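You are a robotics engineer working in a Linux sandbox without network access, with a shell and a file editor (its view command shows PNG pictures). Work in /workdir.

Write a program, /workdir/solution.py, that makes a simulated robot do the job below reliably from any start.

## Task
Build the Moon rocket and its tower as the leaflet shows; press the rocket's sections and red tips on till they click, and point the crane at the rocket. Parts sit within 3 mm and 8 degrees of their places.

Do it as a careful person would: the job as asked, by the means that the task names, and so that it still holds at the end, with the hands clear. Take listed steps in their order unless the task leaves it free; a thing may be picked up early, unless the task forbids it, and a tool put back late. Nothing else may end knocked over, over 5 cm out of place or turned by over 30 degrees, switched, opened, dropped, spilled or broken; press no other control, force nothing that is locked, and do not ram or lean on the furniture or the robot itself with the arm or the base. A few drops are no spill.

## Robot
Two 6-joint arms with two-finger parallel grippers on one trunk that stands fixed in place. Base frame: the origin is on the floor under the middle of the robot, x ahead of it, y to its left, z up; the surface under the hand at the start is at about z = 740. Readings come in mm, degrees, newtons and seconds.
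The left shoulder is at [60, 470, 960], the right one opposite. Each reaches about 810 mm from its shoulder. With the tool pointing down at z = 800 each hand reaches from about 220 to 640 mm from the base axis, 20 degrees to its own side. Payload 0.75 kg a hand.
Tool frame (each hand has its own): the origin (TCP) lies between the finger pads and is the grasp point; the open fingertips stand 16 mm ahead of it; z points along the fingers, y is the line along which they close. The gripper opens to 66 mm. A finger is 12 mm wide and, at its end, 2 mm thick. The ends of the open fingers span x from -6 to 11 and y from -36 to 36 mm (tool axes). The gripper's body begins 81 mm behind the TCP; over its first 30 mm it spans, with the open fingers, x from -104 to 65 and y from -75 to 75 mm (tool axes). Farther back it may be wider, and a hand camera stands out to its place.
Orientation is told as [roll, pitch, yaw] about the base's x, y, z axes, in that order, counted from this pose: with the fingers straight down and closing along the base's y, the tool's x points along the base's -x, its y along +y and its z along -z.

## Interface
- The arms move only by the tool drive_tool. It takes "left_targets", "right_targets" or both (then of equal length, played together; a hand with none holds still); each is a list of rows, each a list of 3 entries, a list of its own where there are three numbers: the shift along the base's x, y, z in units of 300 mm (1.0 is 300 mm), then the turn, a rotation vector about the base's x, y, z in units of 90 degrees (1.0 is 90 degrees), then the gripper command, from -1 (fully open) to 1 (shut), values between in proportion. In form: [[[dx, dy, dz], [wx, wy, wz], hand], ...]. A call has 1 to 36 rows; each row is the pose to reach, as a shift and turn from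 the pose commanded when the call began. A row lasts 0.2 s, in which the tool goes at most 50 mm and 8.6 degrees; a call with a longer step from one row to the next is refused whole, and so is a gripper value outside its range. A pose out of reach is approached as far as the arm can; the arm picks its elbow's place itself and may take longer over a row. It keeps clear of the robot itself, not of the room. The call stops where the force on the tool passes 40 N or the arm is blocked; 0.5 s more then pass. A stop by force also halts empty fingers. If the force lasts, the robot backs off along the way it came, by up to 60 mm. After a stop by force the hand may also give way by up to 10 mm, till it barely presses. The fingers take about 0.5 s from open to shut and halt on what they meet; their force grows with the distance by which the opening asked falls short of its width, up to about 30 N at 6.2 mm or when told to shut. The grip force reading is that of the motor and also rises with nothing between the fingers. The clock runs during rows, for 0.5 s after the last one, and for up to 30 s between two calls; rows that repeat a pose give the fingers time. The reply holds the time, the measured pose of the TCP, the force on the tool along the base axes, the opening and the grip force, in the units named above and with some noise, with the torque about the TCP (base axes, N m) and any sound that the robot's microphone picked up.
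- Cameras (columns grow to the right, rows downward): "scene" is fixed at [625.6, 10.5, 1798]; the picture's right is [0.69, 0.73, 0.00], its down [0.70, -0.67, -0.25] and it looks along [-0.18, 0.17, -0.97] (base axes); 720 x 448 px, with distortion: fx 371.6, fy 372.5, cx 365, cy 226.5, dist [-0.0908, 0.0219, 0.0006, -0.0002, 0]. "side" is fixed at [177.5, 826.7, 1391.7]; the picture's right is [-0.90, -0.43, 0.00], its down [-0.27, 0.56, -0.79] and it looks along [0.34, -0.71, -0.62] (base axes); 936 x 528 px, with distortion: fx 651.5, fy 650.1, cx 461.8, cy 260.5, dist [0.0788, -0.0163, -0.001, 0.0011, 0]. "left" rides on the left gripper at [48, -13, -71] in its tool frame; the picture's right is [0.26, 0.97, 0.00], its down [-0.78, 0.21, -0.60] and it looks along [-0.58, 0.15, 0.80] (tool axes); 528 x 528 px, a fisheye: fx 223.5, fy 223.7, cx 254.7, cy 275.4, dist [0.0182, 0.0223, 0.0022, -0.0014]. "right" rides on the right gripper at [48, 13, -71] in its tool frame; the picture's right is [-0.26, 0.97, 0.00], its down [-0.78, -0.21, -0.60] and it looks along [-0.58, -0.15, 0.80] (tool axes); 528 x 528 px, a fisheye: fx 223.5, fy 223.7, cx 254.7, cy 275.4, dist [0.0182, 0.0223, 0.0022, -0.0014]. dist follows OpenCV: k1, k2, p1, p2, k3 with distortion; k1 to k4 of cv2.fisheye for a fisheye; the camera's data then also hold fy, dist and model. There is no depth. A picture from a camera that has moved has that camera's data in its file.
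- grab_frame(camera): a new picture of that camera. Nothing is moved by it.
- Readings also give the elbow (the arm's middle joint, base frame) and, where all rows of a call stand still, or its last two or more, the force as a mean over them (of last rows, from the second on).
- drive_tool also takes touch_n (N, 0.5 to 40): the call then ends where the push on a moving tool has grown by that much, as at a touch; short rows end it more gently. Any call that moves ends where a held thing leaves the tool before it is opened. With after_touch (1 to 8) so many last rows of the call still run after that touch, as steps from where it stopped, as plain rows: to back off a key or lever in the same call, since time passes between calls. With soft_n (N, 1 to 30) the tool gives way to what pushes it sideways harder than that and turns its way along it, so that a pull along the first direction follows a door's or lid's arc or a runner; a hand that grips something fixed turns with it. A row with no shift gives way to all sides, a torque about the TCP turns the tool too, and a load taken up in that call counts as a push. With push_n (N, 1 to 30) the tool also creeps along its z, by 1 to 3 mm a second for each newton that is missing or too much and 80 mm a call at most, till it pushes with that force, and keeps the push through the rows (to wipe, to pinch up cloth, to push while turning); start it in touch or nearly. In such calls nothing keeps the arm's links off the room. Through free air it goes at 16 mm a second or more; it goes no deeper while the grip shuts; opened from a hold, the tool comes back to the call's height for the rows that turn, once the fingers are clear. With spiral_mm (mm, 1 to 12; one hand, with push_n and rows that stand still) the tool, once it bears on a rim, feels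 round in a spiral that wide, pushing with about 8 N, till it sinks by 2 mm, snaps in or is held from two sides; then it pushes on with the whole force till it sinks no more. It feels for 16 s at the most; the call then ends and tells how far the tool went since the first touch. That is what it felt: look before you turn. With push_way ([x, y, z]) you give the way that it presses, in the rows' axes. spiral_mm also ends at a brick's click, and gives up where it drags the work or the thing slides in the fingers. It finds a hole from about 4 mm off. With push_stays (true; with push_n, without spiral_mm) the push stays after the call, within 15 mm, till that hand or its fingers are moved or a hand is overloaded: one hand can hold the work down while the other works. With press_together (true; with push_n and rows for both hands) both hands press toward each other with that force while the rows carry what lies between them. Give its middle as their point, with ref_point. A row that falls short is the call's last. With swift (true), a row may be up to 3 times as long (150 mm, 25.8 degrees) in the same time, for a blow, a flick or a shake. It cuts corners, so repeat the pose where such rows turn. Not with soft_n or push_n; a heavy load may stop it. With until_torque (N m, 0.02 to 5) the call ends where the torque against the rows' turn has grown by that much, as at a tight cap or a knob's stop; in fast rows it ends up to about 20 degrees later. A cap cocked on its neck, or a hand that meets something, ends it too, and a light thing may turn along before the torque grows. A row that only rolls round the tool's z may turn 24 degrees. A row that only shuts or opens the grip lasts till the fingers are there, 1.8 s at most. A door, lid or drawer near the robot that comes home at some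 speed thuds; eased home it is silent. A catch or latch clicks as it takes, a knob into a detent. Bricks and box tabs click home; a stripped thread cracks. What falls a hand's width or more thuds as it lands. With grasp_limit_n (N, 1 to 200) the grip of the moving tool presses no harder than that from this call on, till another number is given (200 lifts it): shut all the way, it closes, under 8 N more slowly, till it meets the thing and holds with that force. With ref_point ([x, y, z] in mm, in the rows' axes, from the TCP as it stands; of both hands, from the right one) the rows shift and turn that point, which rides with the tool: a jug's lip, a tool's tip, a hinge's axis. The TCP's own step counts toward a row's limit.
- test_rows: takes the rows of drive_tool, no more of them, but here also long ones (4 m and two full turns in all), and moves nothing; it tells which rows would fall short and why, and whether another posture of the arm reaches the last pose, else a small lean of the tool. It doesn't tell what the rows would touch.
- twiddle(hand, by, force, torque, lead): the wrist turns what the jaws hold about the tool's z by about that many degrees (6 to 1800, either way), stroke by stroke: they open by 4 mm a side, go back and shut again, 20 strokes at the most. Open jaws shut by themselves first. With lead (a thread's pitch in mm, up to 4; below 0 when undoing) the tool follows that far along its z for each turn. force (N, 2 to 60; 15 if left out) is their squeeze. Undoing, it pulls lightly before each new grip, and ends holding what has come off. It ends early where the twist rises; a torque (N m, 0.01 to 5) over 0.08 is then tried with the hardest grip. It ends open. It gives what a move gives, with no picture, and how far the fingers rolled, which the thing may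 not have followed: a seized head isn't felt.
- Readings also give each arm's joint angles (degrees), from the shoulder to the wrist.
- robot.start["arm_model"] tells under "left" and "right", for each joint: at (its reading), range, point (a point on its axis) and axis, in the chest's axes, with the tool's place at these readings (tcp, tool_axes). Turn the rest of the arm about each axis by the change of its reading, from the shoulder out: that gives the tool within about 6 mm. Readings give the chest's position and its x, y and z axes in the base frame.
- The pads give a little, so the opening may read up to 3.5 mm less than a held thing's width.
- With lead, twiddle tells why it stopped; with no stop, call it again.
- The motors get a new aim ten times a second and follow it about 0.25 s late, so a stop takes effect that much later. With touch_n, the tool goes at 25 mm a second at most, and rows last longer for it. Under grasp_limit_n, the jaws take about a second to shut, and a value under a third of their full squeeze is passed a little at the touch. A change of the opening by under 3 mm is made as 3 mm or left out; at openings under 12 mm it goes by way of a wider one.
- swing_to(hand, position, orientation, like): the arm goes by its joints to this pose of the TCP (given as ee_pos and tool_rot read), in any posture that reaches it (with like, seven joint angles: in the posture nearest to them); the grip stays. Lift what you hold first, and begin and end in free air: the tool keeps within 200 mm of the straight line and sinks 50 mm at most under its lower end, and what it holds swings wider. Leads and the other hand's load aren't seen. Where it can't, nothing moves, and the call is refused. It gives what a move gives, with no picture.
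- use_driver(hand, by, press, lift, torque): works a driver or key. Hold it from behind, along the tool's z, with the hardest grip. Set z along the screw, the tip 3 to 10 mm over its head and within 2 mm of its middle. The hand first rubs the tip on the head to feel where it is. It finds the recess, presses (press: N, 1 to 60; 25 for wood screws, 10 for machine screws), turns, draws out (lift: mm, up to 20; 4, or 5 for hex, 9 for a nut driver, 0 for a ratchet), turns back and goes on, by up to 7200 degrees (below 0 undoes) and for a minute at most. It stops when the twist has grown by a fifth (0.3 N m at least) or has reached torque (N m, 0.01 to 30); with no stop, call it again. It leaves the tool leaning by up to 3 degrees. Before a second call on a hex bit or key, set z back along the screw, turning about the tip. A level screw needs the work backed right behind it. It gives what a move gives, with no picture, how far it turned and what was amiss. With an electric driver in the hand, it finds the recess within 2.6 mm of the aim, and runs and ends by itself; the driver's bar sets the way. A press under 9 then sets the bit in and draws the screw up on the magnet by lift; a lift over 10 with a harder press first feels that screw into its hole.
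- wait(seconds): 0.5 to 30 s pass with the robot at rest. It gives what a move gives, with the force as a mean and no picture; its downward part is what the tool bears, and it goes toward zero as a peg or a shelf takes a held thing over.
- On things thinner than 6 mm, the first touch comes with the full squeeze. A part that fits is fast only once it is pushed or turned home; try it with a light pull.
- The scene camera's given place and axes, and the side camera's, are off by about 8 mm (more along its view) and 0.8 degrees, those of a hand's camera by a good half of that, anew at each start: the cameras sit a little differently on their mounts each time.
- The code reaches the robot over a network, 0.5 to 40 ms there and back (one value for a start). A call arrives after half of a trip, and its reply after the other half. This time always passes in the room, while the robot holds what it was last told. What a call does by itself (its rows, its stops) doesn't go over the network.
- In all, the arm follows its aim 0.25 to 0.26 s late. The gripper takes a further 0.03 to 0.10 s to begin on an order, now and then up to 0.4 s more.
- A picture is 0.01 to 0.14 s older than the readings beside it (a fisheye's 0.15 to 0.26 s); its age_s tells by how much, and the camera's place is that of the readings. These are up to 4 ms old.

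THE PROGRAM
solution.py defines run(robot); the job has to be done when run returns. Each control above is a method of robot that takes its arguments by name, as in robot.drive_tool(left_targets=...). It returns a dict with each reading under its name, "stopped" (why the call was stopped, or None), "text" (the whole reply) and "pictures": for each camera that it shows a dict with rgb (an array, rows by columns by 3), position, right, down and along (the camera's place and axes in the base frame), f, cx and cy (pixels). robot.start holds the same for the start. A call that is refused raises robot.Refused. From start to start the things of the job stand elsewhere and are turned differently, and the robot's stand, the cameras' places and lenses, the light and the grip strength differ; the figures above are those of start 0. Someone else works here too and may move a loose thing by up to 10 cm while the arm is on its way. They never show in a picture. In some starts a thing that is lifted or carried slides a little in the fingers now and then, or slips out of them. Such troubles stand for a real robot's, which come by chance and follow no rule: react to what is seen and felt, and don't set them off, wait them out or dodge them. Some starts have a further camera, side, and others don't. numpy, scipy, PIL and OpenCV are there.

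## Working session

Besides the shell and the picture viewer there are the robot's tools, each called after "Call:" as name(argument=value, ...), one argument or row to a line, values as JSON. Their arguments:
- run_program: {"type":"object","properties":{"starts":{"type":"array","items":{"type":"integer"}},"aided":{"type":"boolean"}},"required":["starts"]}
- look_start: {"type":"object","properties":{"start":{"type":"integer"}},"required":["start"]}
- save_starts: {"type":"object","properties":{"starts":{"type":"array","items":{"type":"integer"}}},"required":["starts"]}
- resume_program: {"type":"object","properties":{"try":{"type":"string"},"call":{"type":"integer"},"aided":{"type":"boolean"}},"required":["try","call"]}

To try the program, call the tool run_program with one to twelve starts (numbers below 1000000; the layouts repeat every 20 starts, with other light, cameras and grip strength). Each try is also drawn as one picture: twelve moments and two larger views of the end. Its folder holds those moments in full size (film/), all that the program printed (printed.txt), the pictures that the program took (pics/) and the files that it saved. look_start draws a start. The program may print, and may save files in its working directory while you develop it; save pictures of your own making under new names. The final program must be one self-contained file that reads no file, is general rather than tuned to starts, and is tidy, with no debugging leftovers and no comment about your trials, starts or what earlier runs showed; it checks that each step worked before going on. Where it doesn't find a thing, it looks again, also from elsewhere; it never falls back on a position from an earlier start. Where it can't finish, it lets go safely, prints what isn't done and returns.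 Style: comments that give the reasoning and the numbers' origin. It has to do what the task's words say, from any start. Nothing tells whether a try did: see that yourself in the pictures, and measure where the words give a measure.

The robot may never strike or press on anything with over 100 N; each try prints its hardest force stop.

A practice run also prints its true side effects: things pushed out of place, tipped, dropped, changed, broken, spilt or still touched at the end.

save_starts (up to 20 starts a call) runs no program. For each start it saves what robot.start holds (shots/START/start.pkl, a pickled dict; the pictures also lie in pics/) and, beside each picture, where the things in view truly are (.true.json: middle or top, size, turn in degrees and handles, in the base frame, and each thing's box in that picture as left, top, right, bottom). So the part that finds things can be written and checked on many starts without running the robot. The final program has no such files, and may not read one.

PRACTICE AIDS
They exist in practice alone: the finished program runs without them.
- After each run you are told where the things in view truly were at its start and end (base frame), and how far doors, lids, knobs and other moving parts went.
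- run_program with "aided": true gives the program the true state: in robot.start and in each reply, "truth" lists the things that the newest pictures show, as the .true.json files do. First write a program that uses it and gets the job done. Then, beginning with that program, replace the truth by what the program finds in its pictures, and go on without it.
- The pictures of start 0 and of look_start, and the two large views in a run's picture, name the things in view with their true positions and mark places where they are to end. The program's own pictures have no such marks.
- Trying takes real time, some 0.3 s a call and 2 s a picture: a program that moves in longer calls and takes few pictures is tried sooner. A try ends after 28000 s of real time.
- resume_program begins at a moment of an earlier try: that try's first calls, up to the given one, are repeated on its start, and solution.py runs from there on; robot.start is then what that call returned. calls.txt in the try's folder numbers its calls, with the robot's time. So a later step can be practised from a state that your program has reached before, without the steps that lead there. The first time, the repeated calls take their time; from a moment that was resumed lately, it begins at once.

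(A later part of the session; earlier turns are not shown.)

```bash
cd /workdir && wc -l src/* solution.py && cat build.py && cat ex/dbg.py
```

```text
   121 src/a_geom.py
   182 src/b_solids.py
   104 src/c_models.py
   234 src/d_vision.py
   175 src/e_arm.py
   122 src/f_rig.py
   266 src/g_plan.py
   167 src/h_find.py
    31 src/i_steps.py
   240 src/j_survey.py
   295 src/k_build.py
  2027 solution.py
  3964 total
"""build.py [extra.py ...] : concatenates src/*.py (+ extras) into solution.py"""
import sys,glob
files=sorted(glob.glob('/workdir/src/*.py'))+sys.argv[1:]
open('/workdir/solution.py','w').write('\n\n\n'.join(open(f).read().strip('\n') for f in files)+'\n')
import pickle,time,traceback
np.set_printoptions(precision=1,suppress=True,linewidth=200)
LOG=[]; DRV=[]; OUT=open('log.txt','w'); CALLS=[0]
class Proxy:
    def __init__(s,robot): s.r=robot; s.start=robot.start; s.Refused=robot.Refused
    def __getattr__(s,n):
        f=getattr(s.r,n)
        def g(**k):
            r=f(**k); CALLS[0]+=1
            x=[l for l in r.get('text','').split('\n') if l and not l.startswith(('left_','right_','time','chest','left joints allow','right joints allow','left joint a','right joint a'))]
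            if x and n!='grab_frame': print('%4d         !!'%CALLS[0],x,file=OUT,flush=True)
            return r
        return g
def note(b,*a): print('%4d %5.0f'%(CALLS[0],b.reply['time']),*a,file=OUT,flush=True)
def dd(d): return np.r_[d[:3],np.degrees(d[3:])]
def hook(cls,name):
    def deco(f):
        orig=getattr(cls,name); setattr(cls,name,lambda self,*a,**k: f(orig,self,*a,**k))
    return deco
def held_err(b,arm):
    leg=getattr(b,'leg',None)
    if not arm.held or not leg: return ''
    st=leg.station.step; G=(b.base_of(st).T@st.local if st else leg.station.T)@leg.end_spin; d=dd(gap(G,arm.held.T))
    return 'part %s'%d if norm(d[:2])<30 else ''
@hook(Rig,'follow')
def _(orig,b,arm,path,rest=1,free=True,**o):
    q0,c0,l0=arm.q,arm.chain.angles(arm.command),arm.lead; orig(b,arm,path,rest,free,**o)
    DRV.append(dict(call=CALLS[0],hand=arm.hand,q0=q0,c0=c0,path=np.array(path),cmd=arm.chain.angles(arm.command),q=arm.q,slack=arm.slack,lead=l0,free=free,rest=rest,stop=b.reply['stopped'],F=arm.force,J=arm.chain.jacobian(arm.q)))
@hook(Rig,'move')
def _(orig,b,arm,goal,*a,**k):
    orig(b,arm,goal,*a,**k); note(b,'  move',dd(gap(goal,arm.T))[:3],held_err(b,arm),'F',arm.force)
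@hook(Rig,'stir')
def _(orig,b,arm,c,r,f):
    orig(b,arm,c,r,f); note(b,'  stir',r,held_err(b,arm),'F',arm.force)
@hook(Rig,'grip')
def _(orig,b,arm,w,*a):
    T=arm.T; orig(b,arm,w,*a); note(b,'  grip',w,'->',arm.width,b.reply[arm.hand+'_grasp_force'],dd(gap(T,arm.T))[:3])
@hook(Rig,'press')
def _(orig,b,arm,forces,done=lambda:False):
    def d(): note(b,'    pressing',held_err(b,arm),'F',arm.force,'w',arm.width); return done()
    orig(b,arm,forces,d); note(b,'  pressed',forces,held_err(b,arm),'F',arm.force)
@hook(Surveyor,'travel')
def _(orig,b,arm,goal):
    orig(b,arm,goal); note(b,' travel',arm.hand,goal[:3,3].round(),dd(gap(goal,arm.T))[:3],'q',np.degrees(arm.q).round(),'lead',np.degrees(arm.lead))
@hook(Surveyor,'look')
def _(orig,b,pic,free=None,*a,**k):
    arm=pic.parent; T=arm.T; B={x:x.local for x in free or {}}; P=[x.T for x in b.landmarks]
    f=orig(b,pic,free,*a,**k)
    note(b,'  look',*['%s %.2f/%d'%(x.name[0],*f.seen(x))+(' MOVED%s'%dd(gap(p,x.T))[[0,1,5]] if norm(gap(p,x.T))>2 else '') for x,p in zip(b.landmarks,P) if f.seen(x)[1]>10],'arm',dd(gap(T,arm.T))[:3],*['| %s %.2f/%d %s'%(x.name,*f.seen(x),dd(gap(B[x],x.local))) for x in B],held_err(b,arm),'LOST %s'%[x.name for x in b.lost] if b.lost else '')
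    LOG.append(dict(call=CALLS[0],pic={k:v for k,v in pic.data.items() if k!='rgb'},T=pic.T,hand=arm.hand,q=arm.q,width=arm.width,tool=arm.T,bodies=[(x.name,x.T,getattr(x.parent,'hand',None)) for x in b.things]))
    return f
@hook(Finder,'find')
def _(orig,f,views,*a):
    t=time.process_time(); body,share=orig(f,views,*a)
    print('           FIND',f.name,'%.2f'%share,*((body.T[:3,3].round(),'yaw %.0f lean %.0f'%(yaw_of(body.T),lean_of(body.T))) if body else ()),'views',len(views),'cpu %.1f'%(time.process_time()-t),file=OUT,flush=True); return body,share
@hook(Builder,'take')
def _(orig,b,part,leg):
    b.leg=leg; h=leg.hold
    note(b,'TAKE',part.name,part.T[:3,3].round(),'lean %.0f'%lean_of(part.T),leg.arm.hand,'tilt %.0f'%bearing([-h[2,2],h[:3,2]@np.cross(h[:3,1],(0,0,1))]),'grip',(h@GRIP_POINT)[:3,3],'to',leg.station.step.title if leg.station.step else leg.station.T[:3,3].round())
    orig(b,part,leg)
for _n in ('mount','set_down','put_away','search','relocate','confirm'):
    hook(Builder,_n)(lambda orig,b,*a,_n=_n: (note(b,' '+_n.upper()),orig(b,*a))[1])
@hook(Mishap,'__init__')
def _(orig,e,*a): orig(e,*a); print('%4d       MISHAP'%CALLS[0],*a,file=OUT,flush=True)
_run=run
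def run(robot):
    t=time.time()
    try: _run(Proxy(robot))
    finally:
        pickle.dump(LOG,open('log.pkl','wb')); pickle.dump(DRV,open('drv.pkl','wb')); print('real %.0f cpu %.0f'%(time.time()-t,time.process_time()),file=OUT,flush=True)
```

```bash
cd /workdir && cat src/a_geom.py src/b_solids.py src/c_models.py
```

```text
import contextlib
import functools
import itertools

import cv2
import numpy as np
from scipy.ndimage import gaussian_filter1d
from scipy.optimize import least_squares
from scipy.spatial import ConvexHull
from scipy.spatial.transform import Rotation


# ------------------------------------------------------------------ poses
# A pose is a 4 x 4 matrix; lengths are in mm, angles in degrees unless noted.

def pose(place=(0, 0, 0), axes=None):
    T = np.eye(4)
    T[:3, 3] = place
    if axes is not None:
        T[:3, :3] = axes
    return T


def shift(x=0.0, y=0.0, z=0.0):
    return pose((x, y, z))


def rotation(vector):
    """The matrix of a rotation vector in radians."""
    return cv2.Rodrigues(np.asarray(vector, float))[0]


def rotation_vector(matrix):
    return Rotation.from_matrix(matrix).as_rotvec()


def turn(axis, angle):
    return pose(axes=rotation(np.eye(3)["xyz".index(axis)] * np.radians(angle)))


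def upright(x, y, z, yaw=0.0):
    return shift(x, y, z) @ turn("z", yaw)


def inverse(T):
    return pose(-T[:3, :3].T @ T[:3, 3], T[:3, :3].T)


def apply(T, points):
    return np.asarray(points, float) @ T[:3, :3].T + T[:3, 3]


def nudge(T, step):
    """Shifts a pose by step[:3] and turns it about its origin by step[3:] (radians, outer axes)."""
    return pose(T[:3, 3] + step[:3], rotation(step[3:]) @ T[:3, :3])


def gap(T, U):
    """The step that nudges T onto U."""
    return np.r_[U[:3, 3] - T[:3, 3], rotation_vector(U[:3, :3] @ T[:3, :3].T)]


def norm(v):
    return np.linalg.norm(v, axis=-1)


def unit(v):
    return v / (norm(v)[..., None] + 1e-12)


def bearing(v):
    return np.degrees(np.arctan2(v[1], v[0]))


def yaw_of(T):
    return bearing(T[:2, 0])


def lean_of(T):
    return np.degrees(np.arccos(np.clip(T[2, 2], -1, 1)))


def wrap(angle, period=360.0):
    return (angle + period / 2) % period - period / 2


def spread(x=0.0, y=0.0, z=0.0, roll=0.0, pitch=0.0, yaw=0.0):
    """Standard deviations (mm, degrees) as a matrix whose columns are the free steps of a pose."""
    sigma = np.r_[x, y, z, np.radians([roll, pitch, yaw])]
    return np.diag(sigma)[:, sigma > 0]


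def spread_about(pivot, T, *sigmas):
    """The spread of a pose T that may shift along and turn about the axes of another pose."""
    steps = np.kron(np.eye(2), pivot[:3, :3]) @ spread(*sigmas)
    steps[:3] += np.cross(steps[3:].T, T[:3, 3] - pivot[:3, 3]).T
    return steps


class Frame:
    """Something with a pose T, which may ride on a parent."""

    def __init__(self, T, parent=None):
        self.parent = parent
        self.T = T

    @property
    def T(self):
        return self.local if self.parent is None else self.parent.T @ self.local

    @T.setter
    def T(self, T):
        self.local = T if self.parent is None else inverse(self.parent.T) @ T

    def attach(self, parent):
        T = self.T
        self.parent = parent
        self.T = T

    def rides(self, other):
        return self is other or (self.parent is not None and self.parent.rides(other))
# ------------------------------------------------------------------ solids
# Things are modelled as convex solids. Rays cast at them tell which edges a
# camera sees and what colours lie on both sides of each edge.

# Typical colours (RGB) in the pictures, and how far a picture may differ from them: red plastic is
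# glossy, bare metal mirrors its surroundings, and past the table anything may be behind an edge.
PAINTS = {
    "wood": (215, 183, 138, 1.3), "green": (110, 145, 112, 1), "blue": (92, 122, 165, 1),
    "grey": (152, 155, 152, 1), "slate": (92, 91, 88, 1.3), "white": (220, 216, 195, 1),
    "black": (45, 44, 42, 2), "red": (165, 62, 46, 2), "orange": (200, 112, 50, 1.5),
    "yellow": (220, 188, 72, 1.3), "steel": (190, 190, 185, 1.5), "mirror": (120, 120, 115, 3),
    "hand": (32, 29, 24, 1.5), "slot": (60, 65, 60, 2), "lattice": (110, 52, 46, 2),
    "unknown": (170, 160, 145, 3),
}
PAINT = {name: index for index, name in enumerate(PAINTS)}
PAINT_LOG = np.log(np.array([paint[:3] for paint in PAINTS.values()]) + 6)
PAINT_SLACK = np.array([paint[3] for paint in PAINTS.values()], float)
# Highlights bleach a strong colour, so the stronger a hue is the more it varies.
HUE_SLACK = 0.1 * PAINT_SLACK + 0.45 * norm(PAINT_LOG - PAINT_LOG.mean(1, keepdims=True))
STEP, DARK_LINE, YELLOW_LINE = range(3)


def segment(a, b, spacing=1.5):
    """Points along a straight edge, with their tangents."""
    a, b = np.asarray(a, float), np.asarray(b, float)
    count = max(1, int(round(norm(b - a) / spacing)))
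    along = (np.arange(count)[:, None] + 0.5) / count
    return a + along * (b - a), np.tile(unit(b - a), (count, 1))


def circle(x, y, z, radius, spacing=1.5):
    count = max(12, 4 * int(round(radius * np.pi / 2 / spacing)))
    angle = (np.arange(count) + 0.5) * 2 * np.pi / count
    cos, sin = np.cos(angle), np.sin(angle)
    return np.c_[x + radius * cos, y + radius * sin, z + 0 * cos], np.c_[-sin, cos, 0 * cos]


class Cone:
    """An upright cylinder or cone frustum."""

    def __init__(self, z0, z1, r0, r1, paint, top=None, x=0.0, y=0.0):
        self.z0, self.z1, self.r0, self.r1 = z0, z1, r0, r1
        self.slope = (r1 - r0) / (z1 - z0)
        self.axis = np.array([x, y, 0.0])
        self.paint, self.top = PAINT[paint], PAINT[top or paint]
        self.creases = [circle(x, y, z0, r0), circle(x, y, z1, r1)]
        self.corners = np.vstack([points for points, _ in self.creases])

    def edges(self, eye):
        x, y, z = eye - self.axis
        cos = (self.r0 + self.slope * (z - self.z0)) / (np.hypot(x, y) + 1e-9)
        if abs(cos) >= 1:
            return self.creases
        angles = np.arctan2(y, x) + np.array([-1, 1]) * np.arccos(cos)
        return self.creases + [
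            segment(self.axis + (self.r0 * c, self.r0 * s, self.z0), self.axis + (self.r1 * c, self.r1 * s, self.z1))
            for c, s in zip(np.cos(angles), np.sin(angles))]

    def hit(self, eye, rays):
        """Distance (inf for a miss), surface normal and paint where each ray enters."""
        eye = eye - self.axis
        dz = np.where(abs(rays[:, 2]) < 1e-9, 1e-9, rays[:, 2])
        ends = np.sort(np.c_[(self.z0 - eye[2]) / dz, (self.z1 - eye[2]) / dz])
        radius, growth = self.r0 + self.slope * (eye[2] - self.z0), self.slope * dz
        a = rays[:, 0] ** 2 + rays[:, 1] ** 2 - growth ** 2 + 1e-12
        b = rays[:, :2] @ eye[:2] - radius * growth
        square = b * b - a * (eye[:2] @ eye[:2] - radius ** 2)
        root = np.sqrt(np.maximum(square, 0))
        # A ray steeper than the wall (a < 0) crosses it only once.
        enter = np.where((a > 0) | (growth > 0), (-b - root) / a, -np.inf)
        leave = np.where((a > 0) | (growth < 0), (-b + root) / a, np.inf)
        flat = ends[:, 0] > enter
        depth = np.maximum(enter, ends[:, 0])
        normal = np.c_[unit(eye[:2] + depth[:, None] * rays[:, :2]), np.full(len(rays), -self.slope)]
        normal = np.where(flat[:, None], np.outer(-np.sign(dz), (0, 0, 1)), unit(normal))
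        met = (square > 0) & (depth > 0) & (depth < np.minimum(leave, ends[:, 1]))
        return np.where(met, depth, np.inf), normal, np.where(flat, self.top, self.paint)

    def distance(self, points):
        """A lower bound of the distance from the solid; negative inside."""
        z = points[:, 2]
        wall = norm(points[:, :2] - self.axis[:2]) - self.r0 - self.slope * (np.clip(z, self.z0, self.z1) - self.z0)
        return np.maximum(wall / np.hypot(1, self.slope), np.maximum(self.z0 - z, z - self.z1))


class Hull:
    """The convex hull of some corners."""

    def __init__(self, corners, paint, top=None):
        self.corners = np.array(corners, float)
        hull = ConvexHull(self.corners)
        self.planes = hull.equations[np.unique(hull.equations.round(5), axis=0, return_index=True)[1]]
        self.paints = np.where(self.planes[:, 2] > 0.7, PAINT[top or paint], PAINT[paint])
        creases = {tuple(sorted(np.delete(face, k)))
                   for i, face in enumerate(hull.simplices) for k, j in enumerate(hull.neighbors[i])
                   if hull.equations[i, :3] @ hull.equations[j, :3] < 0.999}
        self.creases = [segment(*self.corners[list(pair)]) for pair in sorted(creases)]

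    def edges(self, eye):
        return self.creases

    def hit(self, eye, rays):
        height = self.planes[:, :3] @ eye + self.planes[:, 3]
        rate = rays @ self.planes[:, :3].T + 1e-12
        cross = -height / rate
        enter = np.where(rate < 0, cross, -np.inf)
        face, depth = enter.argmax(1), enter.max(1)
        met = (depth > 0) & (depth < np.where(rate > 0, cross, np.inf).min(1))
        return np.where(met, depth, np.inf), self.planes[face, :3], self.paints[face]

    def distance(self, points):
        return (points @ self.planes[:, :3].T + self.planes[:, 3]).max(1)


def box(x0, x1, y0, y1, z0, z1, paint, top=None, yaw=0.0):
    return Hull(apply(turn("z", yaw), list(itertools.product((x0, x1), (y0, y1), (z0, z1)))), paint, top)


def lathe(*rings):
    """Cones through rings (z, radius, paint of the wall below this ring[, paint of its top])."""
    return [Cone(low[0], high[0], low[1], high[1], *high[2:])
            for low, high in zip(rings, rings[1:]) if high[0] > low[0]]


class Shape:
    """Solids, and painted lines on them as (points, tangents, kind).

    Of a rounded shape only the outline counts, since its own creases show no sharp edges."""

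    def __init__(self, solids, lines=(), rounded=False):
        self.solids, self.lines, self.rounded = solids, list(lines), rounded
        corners = np.vstack([solid.corners for solid in solids])
        self.low, self.high = corners.min(0), corners.max(0)
        self.middle = (self.low + self.high) / 2
        self.radius, self.radius_xy = norm(corners - self.middle).max(), norm(corners[:, :2]).max()

    def distance(self, points):
        return np.min([solid.distance(points) for solid in self.solids], axis=0)

    def skin(self, spacing):
        """Points that cover the surface, about spacing apart."""
        found = []
        for solid in self.solids:
            ranges = zip(solid.corners.min(0), solid.corners.max(0))
            grid = np.array(list(itertools.product(*(np.linspace(a, b, 2 + int((b - a) / spacing)) for a, b in ranges))))
            depth = solid.distance(grid)
            found.append(grid[(depth < 0.01) & (depth > -0.7 * spacing)])
            found += [points[::int(spacing / 1.5)] for points, _ in solid.creases]
        found = np.vstack(found)
        return found[np.unique(np.round(found * 1.5 / spacing), axis=0, return_index=True)[1]]


class Body(Frame):
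    """A shape at a pose."""

    def __init__(self, name, shape, T, parent=None):
        super().__init__(T, parent)
        self.name, self.shape = name, shape

    def distance(self, points):
        return self.shape.distance(apply(inverse(self.T), points))


def cast(bodies, eye, rays):
    """For each ray the first thing met: distance, body index (-1: the table or beyond), normal, paint."""
    table = np.where(rays[:, 2] < -1e-3, (TABLE_Z - eye[2]) / np.minimum(rays[:, 2], -1e-3), 1e4)
    depth, index = table + 2, np.full(len(rays), -1)
    normal = np.tile((0.0, 0.0, 1.0), (len(rays), 1))
    paint = np.where(table < 450, PAINT["wood"], PAINT["unknown"])
    for i, body in enumerate(bodies):
        T = body.T
        local_eye, axes, middle = apply(inverse(T), eye), T[:3, :3], apply(T, body.shape.middle) - eye
        near = np.flatnonzero(middle @ middle - np.maximum(rays @ middle, 0) ** 2 < body.shape.radius ** 2)
        local_rays = rays[near] @ axes
        for solid in body.shape.solids if len(near) else ():
            d, n, p = solid.hit(local_eye, local_rays)
            first = d < depth[near]
            at = near[first]
            depth[at], index[at], normal[at], paint[at] = d[first], i, n[first] @ axes.T, p[first]
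    return depth, index, normal, paint


# ------------------------------------------------------------------ the kit
# Dimensions are measured from pictures of the kit. A part's origin is the middle of its foot.

TABLE_Z, TRAY_FLOOR, PAD_TOP = 740.0, 4.0, 22.0
WORK_AREA = (200.0, -650.0), (800.0, 650.0)  # the corners of what the arms can reach of the table
ROCKET_X, TOWER_X, BOOSTER_OFFSET = 40.0, -75.0, 44.5  # along the pad's length
FIN_RADIUS = 41.2  # from the rocket's axis to the middle of a fin whose rail is in its slot


def round_peg(z0, z1, radius, bevel=0.8):
    return lathe((z0, radius), (z1 - bevel, radius, "white"), (z1, radius - bevel, "white"))


def square_peg(z0, z1, half, paint, place=np.eye(4)):
    rings = (half, z0), (half, z1 - 1), (half - 1, z1)
    return Hull(apply(place, [(a * r, b * r, z) for a in (-1, 1) for b in (-1, 1) for r, z in rings]), paint)


def pad_shape():
    z = PAD_TOP
    solids = [box(-114, 114, -74.3, 74.3, 0, z, "slate", "grey"), Cone(z, z + 0.02, 36.7, 36.7, "slate", x=ROCKET_X),
              Hull(apply(upright(ROCKET_X, 0, z, 45), box(-9.1, 9.1, -9.1, 9.1, 0, 9.9, "white").corners), "white"),
              box(TOWER_X - 7, TOWER_X + 7, -7, 7, z, z + 11.9, "white")]
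    solids += [Cone(z, z + 11.9, 5.9, 5.9, "white", x=ROCKET_X + side * BOOSTER_OFFSET) for side in (-1, 1)]
    lines = [(*circle(ROCKET_X, 0, z, 65.8), YELLOW_LINE)]
    lines += [(*segment((k * 230 / 12, -71, z), (k * 230 / 12, 71, z), 4), DARK_LINE) for k in range(-5, 6)]
    lines += [(*segment((-111, k * 150 / 8, z), (111, k * 150 / 8, z), 4), DARK_LINE) for k in range(-3, 4)]
    return Shape(solids, lines)


def tray_shape(paint):
    solids = [box(-136, 136, -106, 106, 0.6, TRAY_FLOOR, paint)]
    for yaw, (out, along) in zip((0, 90, 180, 270), ((140, 110), (110, 140)) * 2):
        rim = (out - 1.5, 0.5), (out, 7.9), (out - 3.5, 7.9), (out - 5, 0.5)
        solids.append(Hull(apply(turn("z", yaw), [(x, side * (along - 11), z) for x, z in rim for side in (-1, 1)]), paint))
    return Shape(solids, rounded=True)


def leaflet_shape():
    """A card that faces its -x and leans back by 22 degrees against a prop."""
    return Shape([Hull([(x, y, z) for y in (-215, 215) for x, z in ((0, 0), (111, 275), (150, 0))], "white")])


def stand_shape():
    """The plate that both arms are bolted to."""
    return Shape([box(-400, 185, -650, 650, 700, 835, "unknown")])


def tail_shape():
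    """The four T-slots are drawn as dark inlays."""
    solids = lathe((0, 30.1), (32.2, 30.1, "mirror"), (34.2, 28.1, "mirror", "white")) + round_peg(34.2, 43.1, 12.1)
    neck = [(x, y, z) for y in (-2.33, 2.33) for x, z in ((18.4, 0), (30.12, 0), (30.12, 32.2), (28.1, 34.22), (18.4, 34.22))]
    for yaw in (0, 90, 180, 270):
        solids += [box(13.8, 18.4, -4.3, 4.3, 33, 34.22, "slot", yaw=yaw), Hull(apply(turn("z", yaw), neck), "slot")]
    return Shape(solids)


def fin_shape():
    plate = [(x, y, z) for y in (-1.9, 1.9) for x, z in ((-23.1, 0), (27.1, 0), (27.1, 16.9), (5.2, 33.2), (-23.1, 33.2))]
    return Shape([Hull(plate, "red"), box(-27.1, -23.1, -3.9, 3.9, 0, 33.2, "red")])


def tower_shape():
    return Shape([box(-13.2, 13.2, -13.2, 13.2, z0, z1, paint)
                  for z0, z1, paint in ((0, 14, "red"), (14, 97.3, "lattice"), (97.3, 100.2, "red"))]
                 + [square_peg(100.2, 112, 6.9, "red")])


def crane_shape():
    return Shape([box(-13, 13, -13, 13, 0, 29.8, "yellow"), box(-29.9, -13, -8.8, 8.8, 14.4, 28.5, "grey"),
                  box(13, 79.3, -4.2, 4.2, 20.4, 29, "yellow")])


def finger_shapes(side):
    """The blade and the knuckle of a finger, from its inner face at the tip; side is the sign of its y."""
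    def blade(z):
        back = 16 - z
        return [(x, side * y, z) for x in (7.4 + 0.198 * back, -2.4 - 0.354 * back)
                for y in (0.25 + 0.095 * back, 2.2 + 0.428 * back)]

    knuckle = [(x, side * y, z) for y in (5.5, 31)
               for x, z in ((19, -37), (29, -43), (31, -53), (26, -63), (22, -85), (-26, -85), (-30, -54), (10, -54))]
    return Shape([Hull(blade(16) + blade(-55), "hand")], rounded=True), Shape([Hull(knuckle, "hand")])


FINGERS = {side: finger_shapes(side) for side in (-1, 1)}
SHAPES = {
    "tail": tail_shape(),
    "fin": fin_shape(),
    "first": Shape(lathe((0, 25.1), (75.7, 25.1, "white"), (80.4, 25.1, "mirror", "white")) + round_peg(80.4, 89.3, 11.9)),
    "booster": Shape(lathe((0, 13), (12.6, 13, "mirror"), (99.1, 13, "white")) + round_peg(99.1, 106.9, 7),
                     [(*circle(0, 0, z, 13), DARK_LINE) for z in (35.6, 59.7, 83.8)]),
    "tip": Shape(lathe((0, 13), *((z, r, "red") for z, r in ((7, 13), (13, 12.5), (19, 11.1), (24.5, 9.1), (28.5, 6.7),
                                                              (32, 4), (34.5, 1)))), rounded=True),
    "ring": Shape(lathe((0, 25.1), (16.2, 25.1, "black", "slate")) + round_peg(16.2, 25.2, 12.1)),
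    "second": Shape(lathe((0, 25.1), (8.6, 25.1, "white"), (13.2, 25.1, "orange"), (44.4, 25.1, "white"), (56.6, 17.6, "white"))
                    + round_peg(56.6, 65.4, 9)),
    "third": Shape(lathe((0, 17.5), (7, 17.5, "black"), (28.1, 17.5, "white"), (39.6, 12.6, "white")) + round_peg(39.6, 47.4, 7),
                   [(*circle(0, 0, 25.9, 17.5), DARK_LINE)]),
    "capsule": Shape(lathe((0, 12.5), (17.6, 12.5, "mirror"), (27.3, 7.4, "mirror", "steel")) + round_peg(27.3, 33.9, 3.7, 0.5)),
    "escape": Shape(lathe((0, 7.4), (11.2, 7.4, "orange")) + lathe((11.2, 5.8), (23.9, 5.8, "white"), (32.5, 1.2, "orange"))),
    "tower": tower_shape(),
    "crane": crane_shape(),
}
```

```bash
cd /workdir && cat src/d_vision.py src/e_arm.py
```

```text
# ------------------------------------------------------------------ pictures

class Picture(Frame):
    """A picture with its lens. T is the camera's pose (right, down, along), as read at first."""

    def __init__(self, data):
        self.data = data
        self.rgb = np.asarray(data["rgb"], np.float32)
        u, _, v = np.linalg.svd(np.c_[data["right"], data["down"], data["along"]])
        self.read = pose(data["position"], u @ v)
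        super().__init__(self.read)
        self.focal = float(data["f"])
        self.fisheye = data.get("model") == "fisheye"
        self.fingers = []

    def freeze(self):
        """Leaves a hand's picture where it was taken, and the fingers in it too."""
        self.attach(None)
        for finger in self.fingers:
            finger.attach(self)

    def project(self, points):
        T = self.T
        x, y, z = np.moveaxis((points - T[:3, 3]) @ T[:3, :3], -1, 0)
        k = self.data.get("dist", np.zeros(5))
        if self.fisheye:
            r = np.hypot(x, y) + 1e-9
            angle = np.minimum(np.arctan2(r, z), 1.5)
            a2 = angle * angle
            scale = angle * (1 + a2 * (k[0] + a2 * (k[1] + a2 * (k[2] + a2 * k[3])))) / r
            x, y = x * scale, y * scale
        else:
            x, y = x / np.maximum(z, 1), y / np.maximum(z, 1)
            r2 = np.minimum(x * x + y * y, 2)
            scale = 1 + r2 * (k[0] + r2 * (k[1] + r2 * k[4]))
            x, y = (x * scale + 2 * k[2] * x * y + k[3] * (r2 + 2 * x * x),
                    y * scale + 2 * k[3] * x * y + k[2] * (r2 + 2 * y * y))
        return np.stack([self.focal * x + self.data["cx"], self.data.get("fy", self.focal) * y + self.data["cy"]], -1)

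    def rays(self, pixels):
        """The directions that pixels look along, in the base frame."""
        lens = np.array([[self.focal, 0, self.data["cx"]], [0, self.data.get("fy", self.focal), self.data["cy"]], [0, 0, 1]])
        undistort = cv2.fisheye.undistortPoints if self.fisheye else cv2.undistortPoints
        flat = undistort(pixels.reshape(-1, 1, 2).astype(float), lens, np.array(self.data.get("dist", np.zeros(5)), float))
        return unit(np.c_[flat[:, 0], np.ones(len(flat))]) @ self.T[:3, :3].T

    def shows(self, pixels, margin=6):
        rows, columns = self.rgb.shape[:2]
        inside = np.all((pixels > margin) & (pixels < (columns - margin, rows - margin)), axis=-1)
        if self.fisheye:  # the lens's image circle is as wide as the picture
            inside &= norm(pixels - (self.data["cx"], self.data["cy"])) < columns / 2 - margin
        return inside

    def sample(self, pixels, image=None):
        """Colours at pixels given as an array of rows x columns x 2."""
        image = self.rgb if image is None else image
        return cv2.remap(image, pixels.astype(np.float32), None, cv2.INTER_LINEAR, borderMode=cv2.BORDER_REPLICATE)


class Edges:
    """The edges of some bodies that a picture should show, one sample every few pixels."""

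    FIELDS = "owner group kind local tangent contrast slack weight".split()

    def __init__(self, picture, bodies, wanted, spacing=3.0):
        self.picture, self.bodies = picture, bodies + picture.fingers
        eye = picture.T[:3, 3]
        runs = []
        for body in wanted:
            local_eye = apply(inverse(body.T), eye)
            lines = [(*edge, STEP) for solid in body.shape.solids for edge in solid.edges(local_eye)]
            runs += [(self.bodies.index(body), *line) for line in lines + body.shape.lines]
        sizes = [len(run[1]) for run in runs]
        self.owner, self.kind = (np.repeat([run[k] for run in runs], sizes) for k in (0, 3))
        self.local, self.tangent = (np.vstack([run[k] for run in runs]) for k in (1, 2))
        self.group = np.repeat(np.arange(len(runs)), sizes)
        self.contrast, self.slack, self.weight = np.zeros((sum(sizes), 3)), np.ones((sum(sizes), 2)), np.ones(sum(sizes))
        self.place()
        strides = np.r_[0, np.minimum(norm(np.diff(self.pixels, axis=0)), spacing)]
        self.keep(picture.shows(self.pixels) & (np.diff(np.cumsum(strides) // spacing, prepend=-1) > 0))
        self.judge()

    def keep(self, mask):
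        for field in self.FIELDS:
            setattr(self, field, getattr(self, field)[mask])
        self.place()

    def place(self):
        """Projects the samples. 'across' is how far (px) an edge moves for each mm that it is shifted."""
        poses = np.array([body.T for body in self.bodies])[self.owner]
        self.points = np.einsum("nij,nj->ni", poses[:, :3, :3], self.local) + poses[:, :3, 3]
        tangent = np.einsum("nij,nj->ni", poses[:, :3, :3], self.tangent)
        self.sight = self.points - self.picture.T[:3, 3]
        self.side = unit(np.cross(self.sight, tangent))
        self.pixels, ahead, beside = self.picture.project(self.points + 0.1 * np.stack([0 * tangent, tangent, self.side]))
        self.along = unit(ahead - self.pixels)
        self.normal = self.along[:, ::-1] * (-1, 1)
        rate = 10 * ((beside - self.pixels) * self.normal).sum(1)
        self.normal *= np.sign(rate)[:, None]
        self.across = self.side * abs(rate)[:, None]

    def judge(self):
        """Casts rays 0.3 and 2.2 px to both sides: drops hidden samples, and distrusts crowded ones."""
        offsets = np.array([-2.2, -0.3, 0.3, 2.2])[:, None, None] / self.picture.focal
        rays = unit(unit(self.sight) + offsets * self.side).reshape(-1, 3)
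        found = cast(self.bodies, self.picture.T[:3, 3], rays)
        far_a, a, b, far_b = zip(*(np.split(field, 4) for field in found))
        distance = norm(self.sight)
        own = [(hit[1] == self.owner) & (abs(hit[0] - distance) < 2 + 0.03 * distance) for hit in (a, b)]
        free = np.minimum(a[0], b[0]) > 0.97 * distance - 2
        # Light comes from above, so tops are brighter than walls.
        shade = [PAINT_LOG[hit[3]] + np.log(0.65 + 0.35 * np.maximum(hit[2][:, 2:], 0)) for hit in (a, b)]
        self.contrast = shade[1] - shade[0]
        self.slack = np.c_[0.3 * np.maximum(PAINT_SLACK[a[3]], PAINT_SLACK[b[3]]) + 0.45 * abs(self.contrast.mean(1)),
                           np.hypot(HUE_SLACK[a[3]], HUE_SLACK[b[3]])]
        rounded = np.array([body.shape.rounded for body in self.bodies] + [False])

        def alike(p, q):
            smooth = ((p[2] * q[2]).sum(1) > 0.85) & (abs(p[0] - q[0]) < 0.08 * p[0])
            return (p[1] == q[1]) & (p[3] == q[3]) & (smooth | rounded[p[1]])

        self.weight = np.where(alike(a, far_a) & alike(b, far_b), 1.0, 0.15)
        self.keep((own[0] | own[1]) & free & (alike(a, b) == (self.kind != STEP)))

    def rates(self, free):
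        """How far (px) each sample moves for a unit step of each column of the spreads of the free things."""
        rates = 0
        for thing, sigma in free.items():
            sign = np.array([body.rides(thing) - self.picture.rides(thing) for body in self.bodies])[self.owner]
            rates = rates + np.c_[self.across, np.cross(self.points - thing.T[:3, 3], self.across)] @ sigma * sign[:, None]
        return rates

    def precision(self):
        """Each sample scatters by 0.3 px, and all along one edge may share a bias of 0.15 px."""
        return self.weight / (0.3 ** 2 + 0.15 ** 2 * np.bincount(self.group, self.weight)[self.group])

    def search(self, reach):
        """Finds what could be each edge within reach (px): offsets and likelihoods, samples x candidates."""
        offsets = np.arange(-2 * int(reach) - 10, 2 * int(reach) + 11) / 2
        line = self.pixels[:, None] + offsets[:, None] * self.normal[:, None]
        colour = np.mean([self.picture.sample(line + k * self.along[:, None]) for k in (-1, 0, 1)], axis=0)
        level = gaussian_filter1d(colour.mean(2), 4, axis=1) + 25
        response = norm(gaussian_filter1d(colour, 1.4, axis=1, order=1)) / level / 0.035
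        for kind, channel, width, faint in ((DARK_LINE, (0.33, 0.33, 0.33), 2.2, 0.0012),
                                            (YELLOW_LINE, (-0.5, -0.5, 1), 3.6, 0.0015)):
            rows = self.kind == kind
            ridge = gaussian_filter1d(colour[rows] @ channel, width, axis=1, order=2, truncate=6)
            response[rows] = np.maximum(ridge, 0) / level[rows] / faint
        before, here, after = response[:, 7:-9], response[:, 8:-8], response[:, 9:-7]
        peak = (here > before) & (here >= after)
        likely = np.where(peak, here ** 2 / (here ** 2 + 1), 0)
        # The change of colour across a true edge is about what the two paints give.
        logs = np.log(colour + 6)
        miss = logs[:, 12:-4] - logs[:, 4:-12] - self.contrast[:, None]
        bright = miss.mean(2)
        cost = (bright / self.slack[:, :1]) ** 2 + (norm(miss - bright[..., None]) / self.slack[:, 1:]) ** 2
        likely *= np.where(self.kind[:, None] == STEP, 0.08 + 0.92 * np.exp(-cost / 2), 1)
        where = offsets[8:-8] + 0.25 * (after - before) / np.maximum(2 * here - before - after, 1e-9) * peak
        best = np.argsort(-likely, axis=1)[:, :2 + int(reach) // 3]
        return np.take_along_axis(where, best, 1), np.take_along_axis(likely, best, 1)


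def agreement(found, moved, blur):
    """Shares of the candidates, and each sample's support, once the model's edges have moved so far (px)."""
    where, likely = found
    share = likely * np.exp(-0.5 * ((where - moved[..., None]) / blur) ** 2)
    return share, share.sum(-1)


def settle(found, rates, weight, prior, start, blurs):
    """Least squares with soft matches, from coarse to fine. Returns the steps, their information, a score."""
    x = start
    for blur in blurs:
        share, support = agreement(found, rates @ x, blur)
        aim = (share * found[0]).sum(1) / (support + 1e-9)
        w = weight * support / (support + 0.15) * min(1, 1.2 / blur)
        information = rates.T @ (rates * w[:, None]) + np.eye(len(x))
        x = np.linalg.solve(information, rates.T @ (w * aim) - prior)
    support = agreement(found, rates @ x, blurs[-1])[1]
    return x, information, (weight * np.log1p(support / 0.15)).sum() * 0.5 - 0.5 * ((x + prior) ** 2).sum()


class Fit:
    """Moves things until the edges of the wanted bodies lie on those in some pictures.

    free maps each thing that may move (a body, a hand, the camera) to the spread of its pose;
    what rides on it moves along. The spreads in linked share their columns, which come first."""

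    def __init__(self, pictures, bodies, wanted, free, linked=None, reach=(6, 3), guesses=0):
        linked = linked or {}
        ends = np.cumsum([max([0] + [sigma.shape[1] for sigma in linked.values()])]
                         + [sigma.shape[1] for sigma in free.values()])
        self.free = {thing: np.zeros((6, ends[-1])) for thing in [*linked, *free]}
        for thing, sigma in linked.items():
            self.free[thing][:, :ends[0]] = sigma
        for (thing, sigma), first, last in zip(free.items(), ends, ends[1:]):
            self.free[thing][:, first:last] = sigma
        self.before = {thing: thing.local for thing in self.free}
        self.x, self.information, self.support = np.zeros(ends[-1]), np.eye(ends[-1]), None
        for number, pixels in enumerate(reach):
            self.edges = [Edges(picture, bodies, wanted, spacing=3.0 if pixels < 8 else 5.0) for picture in pictures]
            self.edges = [edges for edges in self.edges if len(edges.owner)]
            if not self.edges:
                break
            found = np.concatenate([edges.search(pixels) for edges in self.edges], axis=1)
            rates = np.vstack([edges.rates(self.free) for edges in self.edges])
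            weight = np.concatenate([edges.precision() for edges in self.edges])
            starts, widest = [0 * self.x], pixels / 2
            if guesses and number == 0:
                widest = max(1.5, pixels / 6)
                trials = np.random.default_rng(0).normal(size=(guesses, len(self.x)))
                trials *= np.linspace(0, 1.3, guesses)[:, None]
                some = slice(None, None, 1 + len(weight) // 250)
                support = agreement(found[:, some], trials @ rates[some].T, widest)[1]
                starts += list(trials[np.argsort(-np.log1p(support / 0.15) @ weight[some])[:6]])
            blurs = np.r_[np.geomspace(widest, 0.7, 6 + int(pixels) // 2), 0.7, 0.7]
            step, self.information, _ = max(
                (settle(found, rates, weight, self.x, start, blurs) for start in starts), key=lambda result: result[2])
            self.support = agreement(found, rates @ step, 0.7)[1]
            self.x = self.x + step
            for thing, sigma in self.free.items():
                thing.T = nudge(thing.T, sigma @ step)

    def undo(self):
        for thing, local in self.before.items():
            thing.local = local

    def seen(self, *bodies):
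        """The share of these bodies' expected edges that the pictures bear out, and their number.

        Thin lines don't count: from afar they are too faint, and a grid also fits when it is a square off."""
        weight = np.concatenate([[]] + [edges.weight * (edges.kind != DARK_LINE)
                                        * np.array([body in bodies for body in edges.bodies])[edges.owner] for edges in self.edges])
        return (weight @ (self.support > 0.15) / weight.sum(), weight.sum()) if weight.any() else (0.0, 0.0)
# ------------------------------------------------------------------ the arm's chain

OPEN = 66.0
TOOL_DOWN = pose(axes=np.diag([-1.0, 1.0, -1.0]))


def tool_pose(place, angles):
    """A pose from the position and the roll, pitch and yaw of the readings."""
    return pose(place, Rotation.from_euler("xyz", angles, degrees=True).as_matrix()) @ TOOL_DOWN


class Chain:
    """One arm's kinematics, with its lengths and ranges from robot.start["arm_model"].

    The six angles (radians) are the heading of the arm, the pitch of the upper arm from upright,
    the elbow, the forearm's roll, the wrist's pitch and the tool's roll, the same way round for both arms."""

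    def __init__(self, model, chest):
        joints = [0, 1, 3, 4, 5, 6]  # the third entry of the model is a joint that these arms lack
        points, at = np.array(model["point"]) + chest, np.radians(model["at"])
        self.shoulder = points[1]
        self.upper, self.fore = norm(points[3] - points[1]), norm(points[5] - points[3])
        self.hand = norm(np.array(model["tcp"]) + chest - points[5])
        # The upper arm is cranked: shoulder and elbow aren't in line with its joint's zero.
        self.crank = np.arccos((points[3, 2] - points[1, 2]) / self.upper)
        heading = at[0] * model["axis"][0][2]
        self.crank *= np.sign((points[3] - points[1])[:2] @ (np.cos(heading), np.sin(heading)))
        self.crank -= at[1]
        self.limits = np.radians(model["range"])[joints]

    def frames(self, q):
        """Each joint's point and axis, and the tool's pose."""
        def about(axis, angle):
            return rotation(np.eye(3)[axis] * angle)

        waist = about(2, q[0])
        elbow = self.shoulder + waist @ about(1, q[1] + self.crank) @ (0, 0, self.upper)
        fore = waist @ about(1, q[1] + q[2] - np.pi / 2)
        wrist = elbow + fore[:, 0] * self.fore
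        rolled = fore @ about(0, q[3])
        hand = rolled @ about(1, q[4]) @ about(0, q[5])
        tool = pose(wrist + hand[:, 0] * self.hand, np.c_[-hand[:, 2], hand[:, 1], hand[:, 0]])
        points = np.array([self.shoulder, self.shoulder, elbow, wrist, wrist, wrist])
        axes = np.array([(0, 0, 1), waist[:, 1], waist[:, 1], fore[:, 0], rolled[:, 1], hand[:, 0]])
        return points, axes, tool

    def jacobian(self, q):
        points, axes, tool = self.frames(q)
        return np.c_[np.cross(axes, tool[:3, 3] - points), axes].T

    def wrist(self, T):
        return T[..., :3, 3] - self.hand * T[..., :3, 2] - self.shoulder

    def stretch(self, T):
        """The wrist's distance from the shoulder, as a share of the longest."""
        return norm(self.wrist(T)) / (self.upper + self.fore)

    def angles(self, T):
        """The angles for one or many tool poses. Too far a wrist gives an all but straight arm.

        The elbow is up and the wrist's pitch positive, so no way between two postures crosses a singular one."""
        wrist = self.wrist(T)
        far = np.minimum(norm(wrist), 0.998 * (self.upper + self.fore))
        heading, rise = np.arctan2(wrist[..., 1], wrist[..., 0]), np.arctan2(wrist[..., 2], norm(wrist[..., :2]))
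        upper = rise + np.arccos(np.clip((self.upper ** 2 + far ** 2 - self.fore ** 2) / (2 * self.upper * far), -1, 1))
        fore = rise - np.arccos(np.clip((self.fore ** 2 + far ** 2 - self.upper ** 2) / (2 * self.fore * far), -1, 1))
        along = np.stack([np.cos(heading) * np.cos(fore), np.sin(heading) * np.cos(fore), np.sin(fore)], -1)
        left = np.stack([-np.sin(heading), np.cos(heading), 0 * heading], -1)
        hand = np.stack([along, left, np.cross(along, left)], -2) @ T[..., :3, :3]
        lift = np.pi / 2 - upper - self.crank
        return np.stack([heading, lift, np.pi / 2 - fore - lift, np.arctan2(hand[..., 1, 2], -hand[..., 2, 2]),
                         np.arccos(np.clip(hand[..., 0, 2], -1, 1)), np.arctan2(hand[..., 0, 1], -hand[..., 0, 0])], -1)


class Arm(Frame):
    """An arm with its hand. T is the tool's true pose, as far as the pictures have told it."""

    # What makes the readings wrong: offsets of the six joints, of the shoulder's place and of the
    # tool, and a small remainder that changes with the posture.
    DOUBT = np.r_[np.radians([1.2, 1, 1, 2.5, 2.5, 3.5]), 4, 4, 4, 0.7, 0.7, 0.7, np.radians([0.2, 0.2, 0.2]),
                  0.7, 0.7, 0.7, np.radians([0.15, 0.15, 0.15])]
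    REMAINDER = slice(15, 21)
    # Friction lets a joint trail its command by PLAY, whichever way it last went, and it hangs by SAG.
    PLAY = np.radians([0.28, 0.6, 0.3, 0.08, 0.12, 0.2])
    SAG = np.radians([0, 0.7, 0.5, 0, 0.45, 0])
    # N mm for each radian that a joint is kept from its command, from the force readings in a press.
    STIFFNESS = 1000 * np.array([85, 265, 227, 54, 70, 20])

    def __init__(self, hand, start):
        self.hand, self.side = hand, 1 if hand == "left" else -1
        model, chest = start["arm_model"][hand], np.array(start["chest position"])
        self.chain = Chain(model, chest)
        self.error = np.zeros(len(self.DOUBT))
        super().__init__(np.eye(4))
        tool = pose(np.array(model["tcp"]) + chest, Rotation.from_matrix(np.array(model["tool_axes"]).T).as_matrix())
        self.given_mount = inverse(tool) @ Picture(start["pictures"][hand]).read
        self.mount = self.given_mount
        self.held, self.opening = None, OPEN
        self.read(start)
        self.take_over(self.chain.frames(self.q)[2])
        # The camera sits a little off its told place (4 mm, half a degree); the fingers in its picture show how.
        picture = self.mounted(Picture(start["pictures"][hand]))
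        Fit([picture], [], picture.fingers[::2], {picture: spread(4, 4, 4, 0.35, 0.35, 0.35)}, None, (30, 10, 4), 3000)
        self.mount = picture.local

    def mounted(self, picture):
        """Makes a picture of this hand's camera ride on the hand, with the fingers as they are now."""
        picture.parent, picture.local = self, self.mount
        picture.fingers = [Body("finger", shape, self.T @ shift(0, side * self.width / 2, 0), self)
                           for side in (-1, 1) for shape in FINGERS[side]]
        return picture

    def take_over(self, command):
        """Goes on from a command that the robot has set by itself."""
        self.command, self.slack, self.lead = command, np.zeros(6), -self.SAG

    def read(self, reply):
        self.width, self.force = reply[self.hand + "_gripper_width"], np.array(reply[self.hand + "_wrist_force"])
        self.locate(tool_pose(reply[self.hand + "_ee_pos"], reply[self.hand + "_tool_rot"]))

    def locate(self, reading=None):
        if reading is not None:
            self.q = self.chain.angles(reading)
        self.T = self.tool_at(self.q)

    def tool_at(self, q):
        """The tool's true pose where the joints read q."""
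        joints, place, tool, remainder = np.split(self.error, (6, 9, 15))
        return nudge(self.chain.frames(q + joints)[2] @ nudge(np.eye(4), tool), remainder + np.r_[place, 0, 0, 0])

    def angles(self, T):
        """What the joints must read for the tool to be truly at T (one pose or many)."""
        joints, place, tool, remainder = np.split(self.error, (6, 9, 15))
        T = T.copy()
        T[..., :3, 3] -= place + remainder[:3]
        T[..., :3, :3] = rotation(-remainder[3:]) @ T[..., :3, :3]
        return self.chain.angles(T @ inverse(nudge(np.eye(4), tool))) - joints

    def sensitivity(self):
        """The step of the tool's pose for a unit of each error."""
        return np.c_[self.chain.jacobian(self.q + self.error[:6]), np.eye(6, 3), np.kron(np.eye(2), self.T[:3, :3]),
                     np.eye(6)]

    def line(self, start, goal, stride):
        """Joint angles along a straight way between poses, in steps of at most stride (mm, or sixths of a degree)."""
        step = gap(start, goal)
        count = int(max(norm(step[:3]), 6 * np.degrees(norm(step[3:]))) / stride) + 1
        return list(self.angles(np.array([nudge(start, step * k / count) for k in range(1, count + 1)])))

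    def sweep(self, start, goal):
        """Joint angles that turn evenly from one posture to another, in steps well within a row's limit."""
        step = goal - start
        rates = np.array([self.chain.jacobian(start + share * step) @ step for share in (0, 0.25, 0.5, 0.75, 1)])
        count = int(max(norm(rates[:, :3]).max() / 28, np.degrees(max(norm(rates[:, 3:]).max(), abs(step).max())) / 5.5)) + 1
        return [start + step * k / count for k in range(1, count + 1)]

    def yielding(self):
        """How far each joint's command must be set off for the tool to push straight down with 1 N.

        Simply commanding a lower pose would push sideways too, by up to half as much."""
        return -self.chain.jacobian(self.q)[2] / self.STIFFNESS

    def commands(self, path, push=0.0):
        """The poses to command so that the joints read these angles in spite of their friction, pushing down (N)."""
        poses, before, lead = [], self.q, self.lead + push * self.yielding()
        for q in path:
            # A joint that is to go a tenth of a degree or more first gets all of its play taken up.
            self.slack = np.clip(self.slack + (q - before) * self.PLAY / np.radians(0.05), -self.PLAY, self.PLAY)
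            poses.append(self.chain.frames(q + lead + self.slack)[2])
            before = q
        return poses

    def row(self, T):
        step = gap(self.command, T)
        return [list(step[:3] / 300), list(np.degrees(step[3:]) / 90), float(1 - 2 * self.opening / OPEN)]
```

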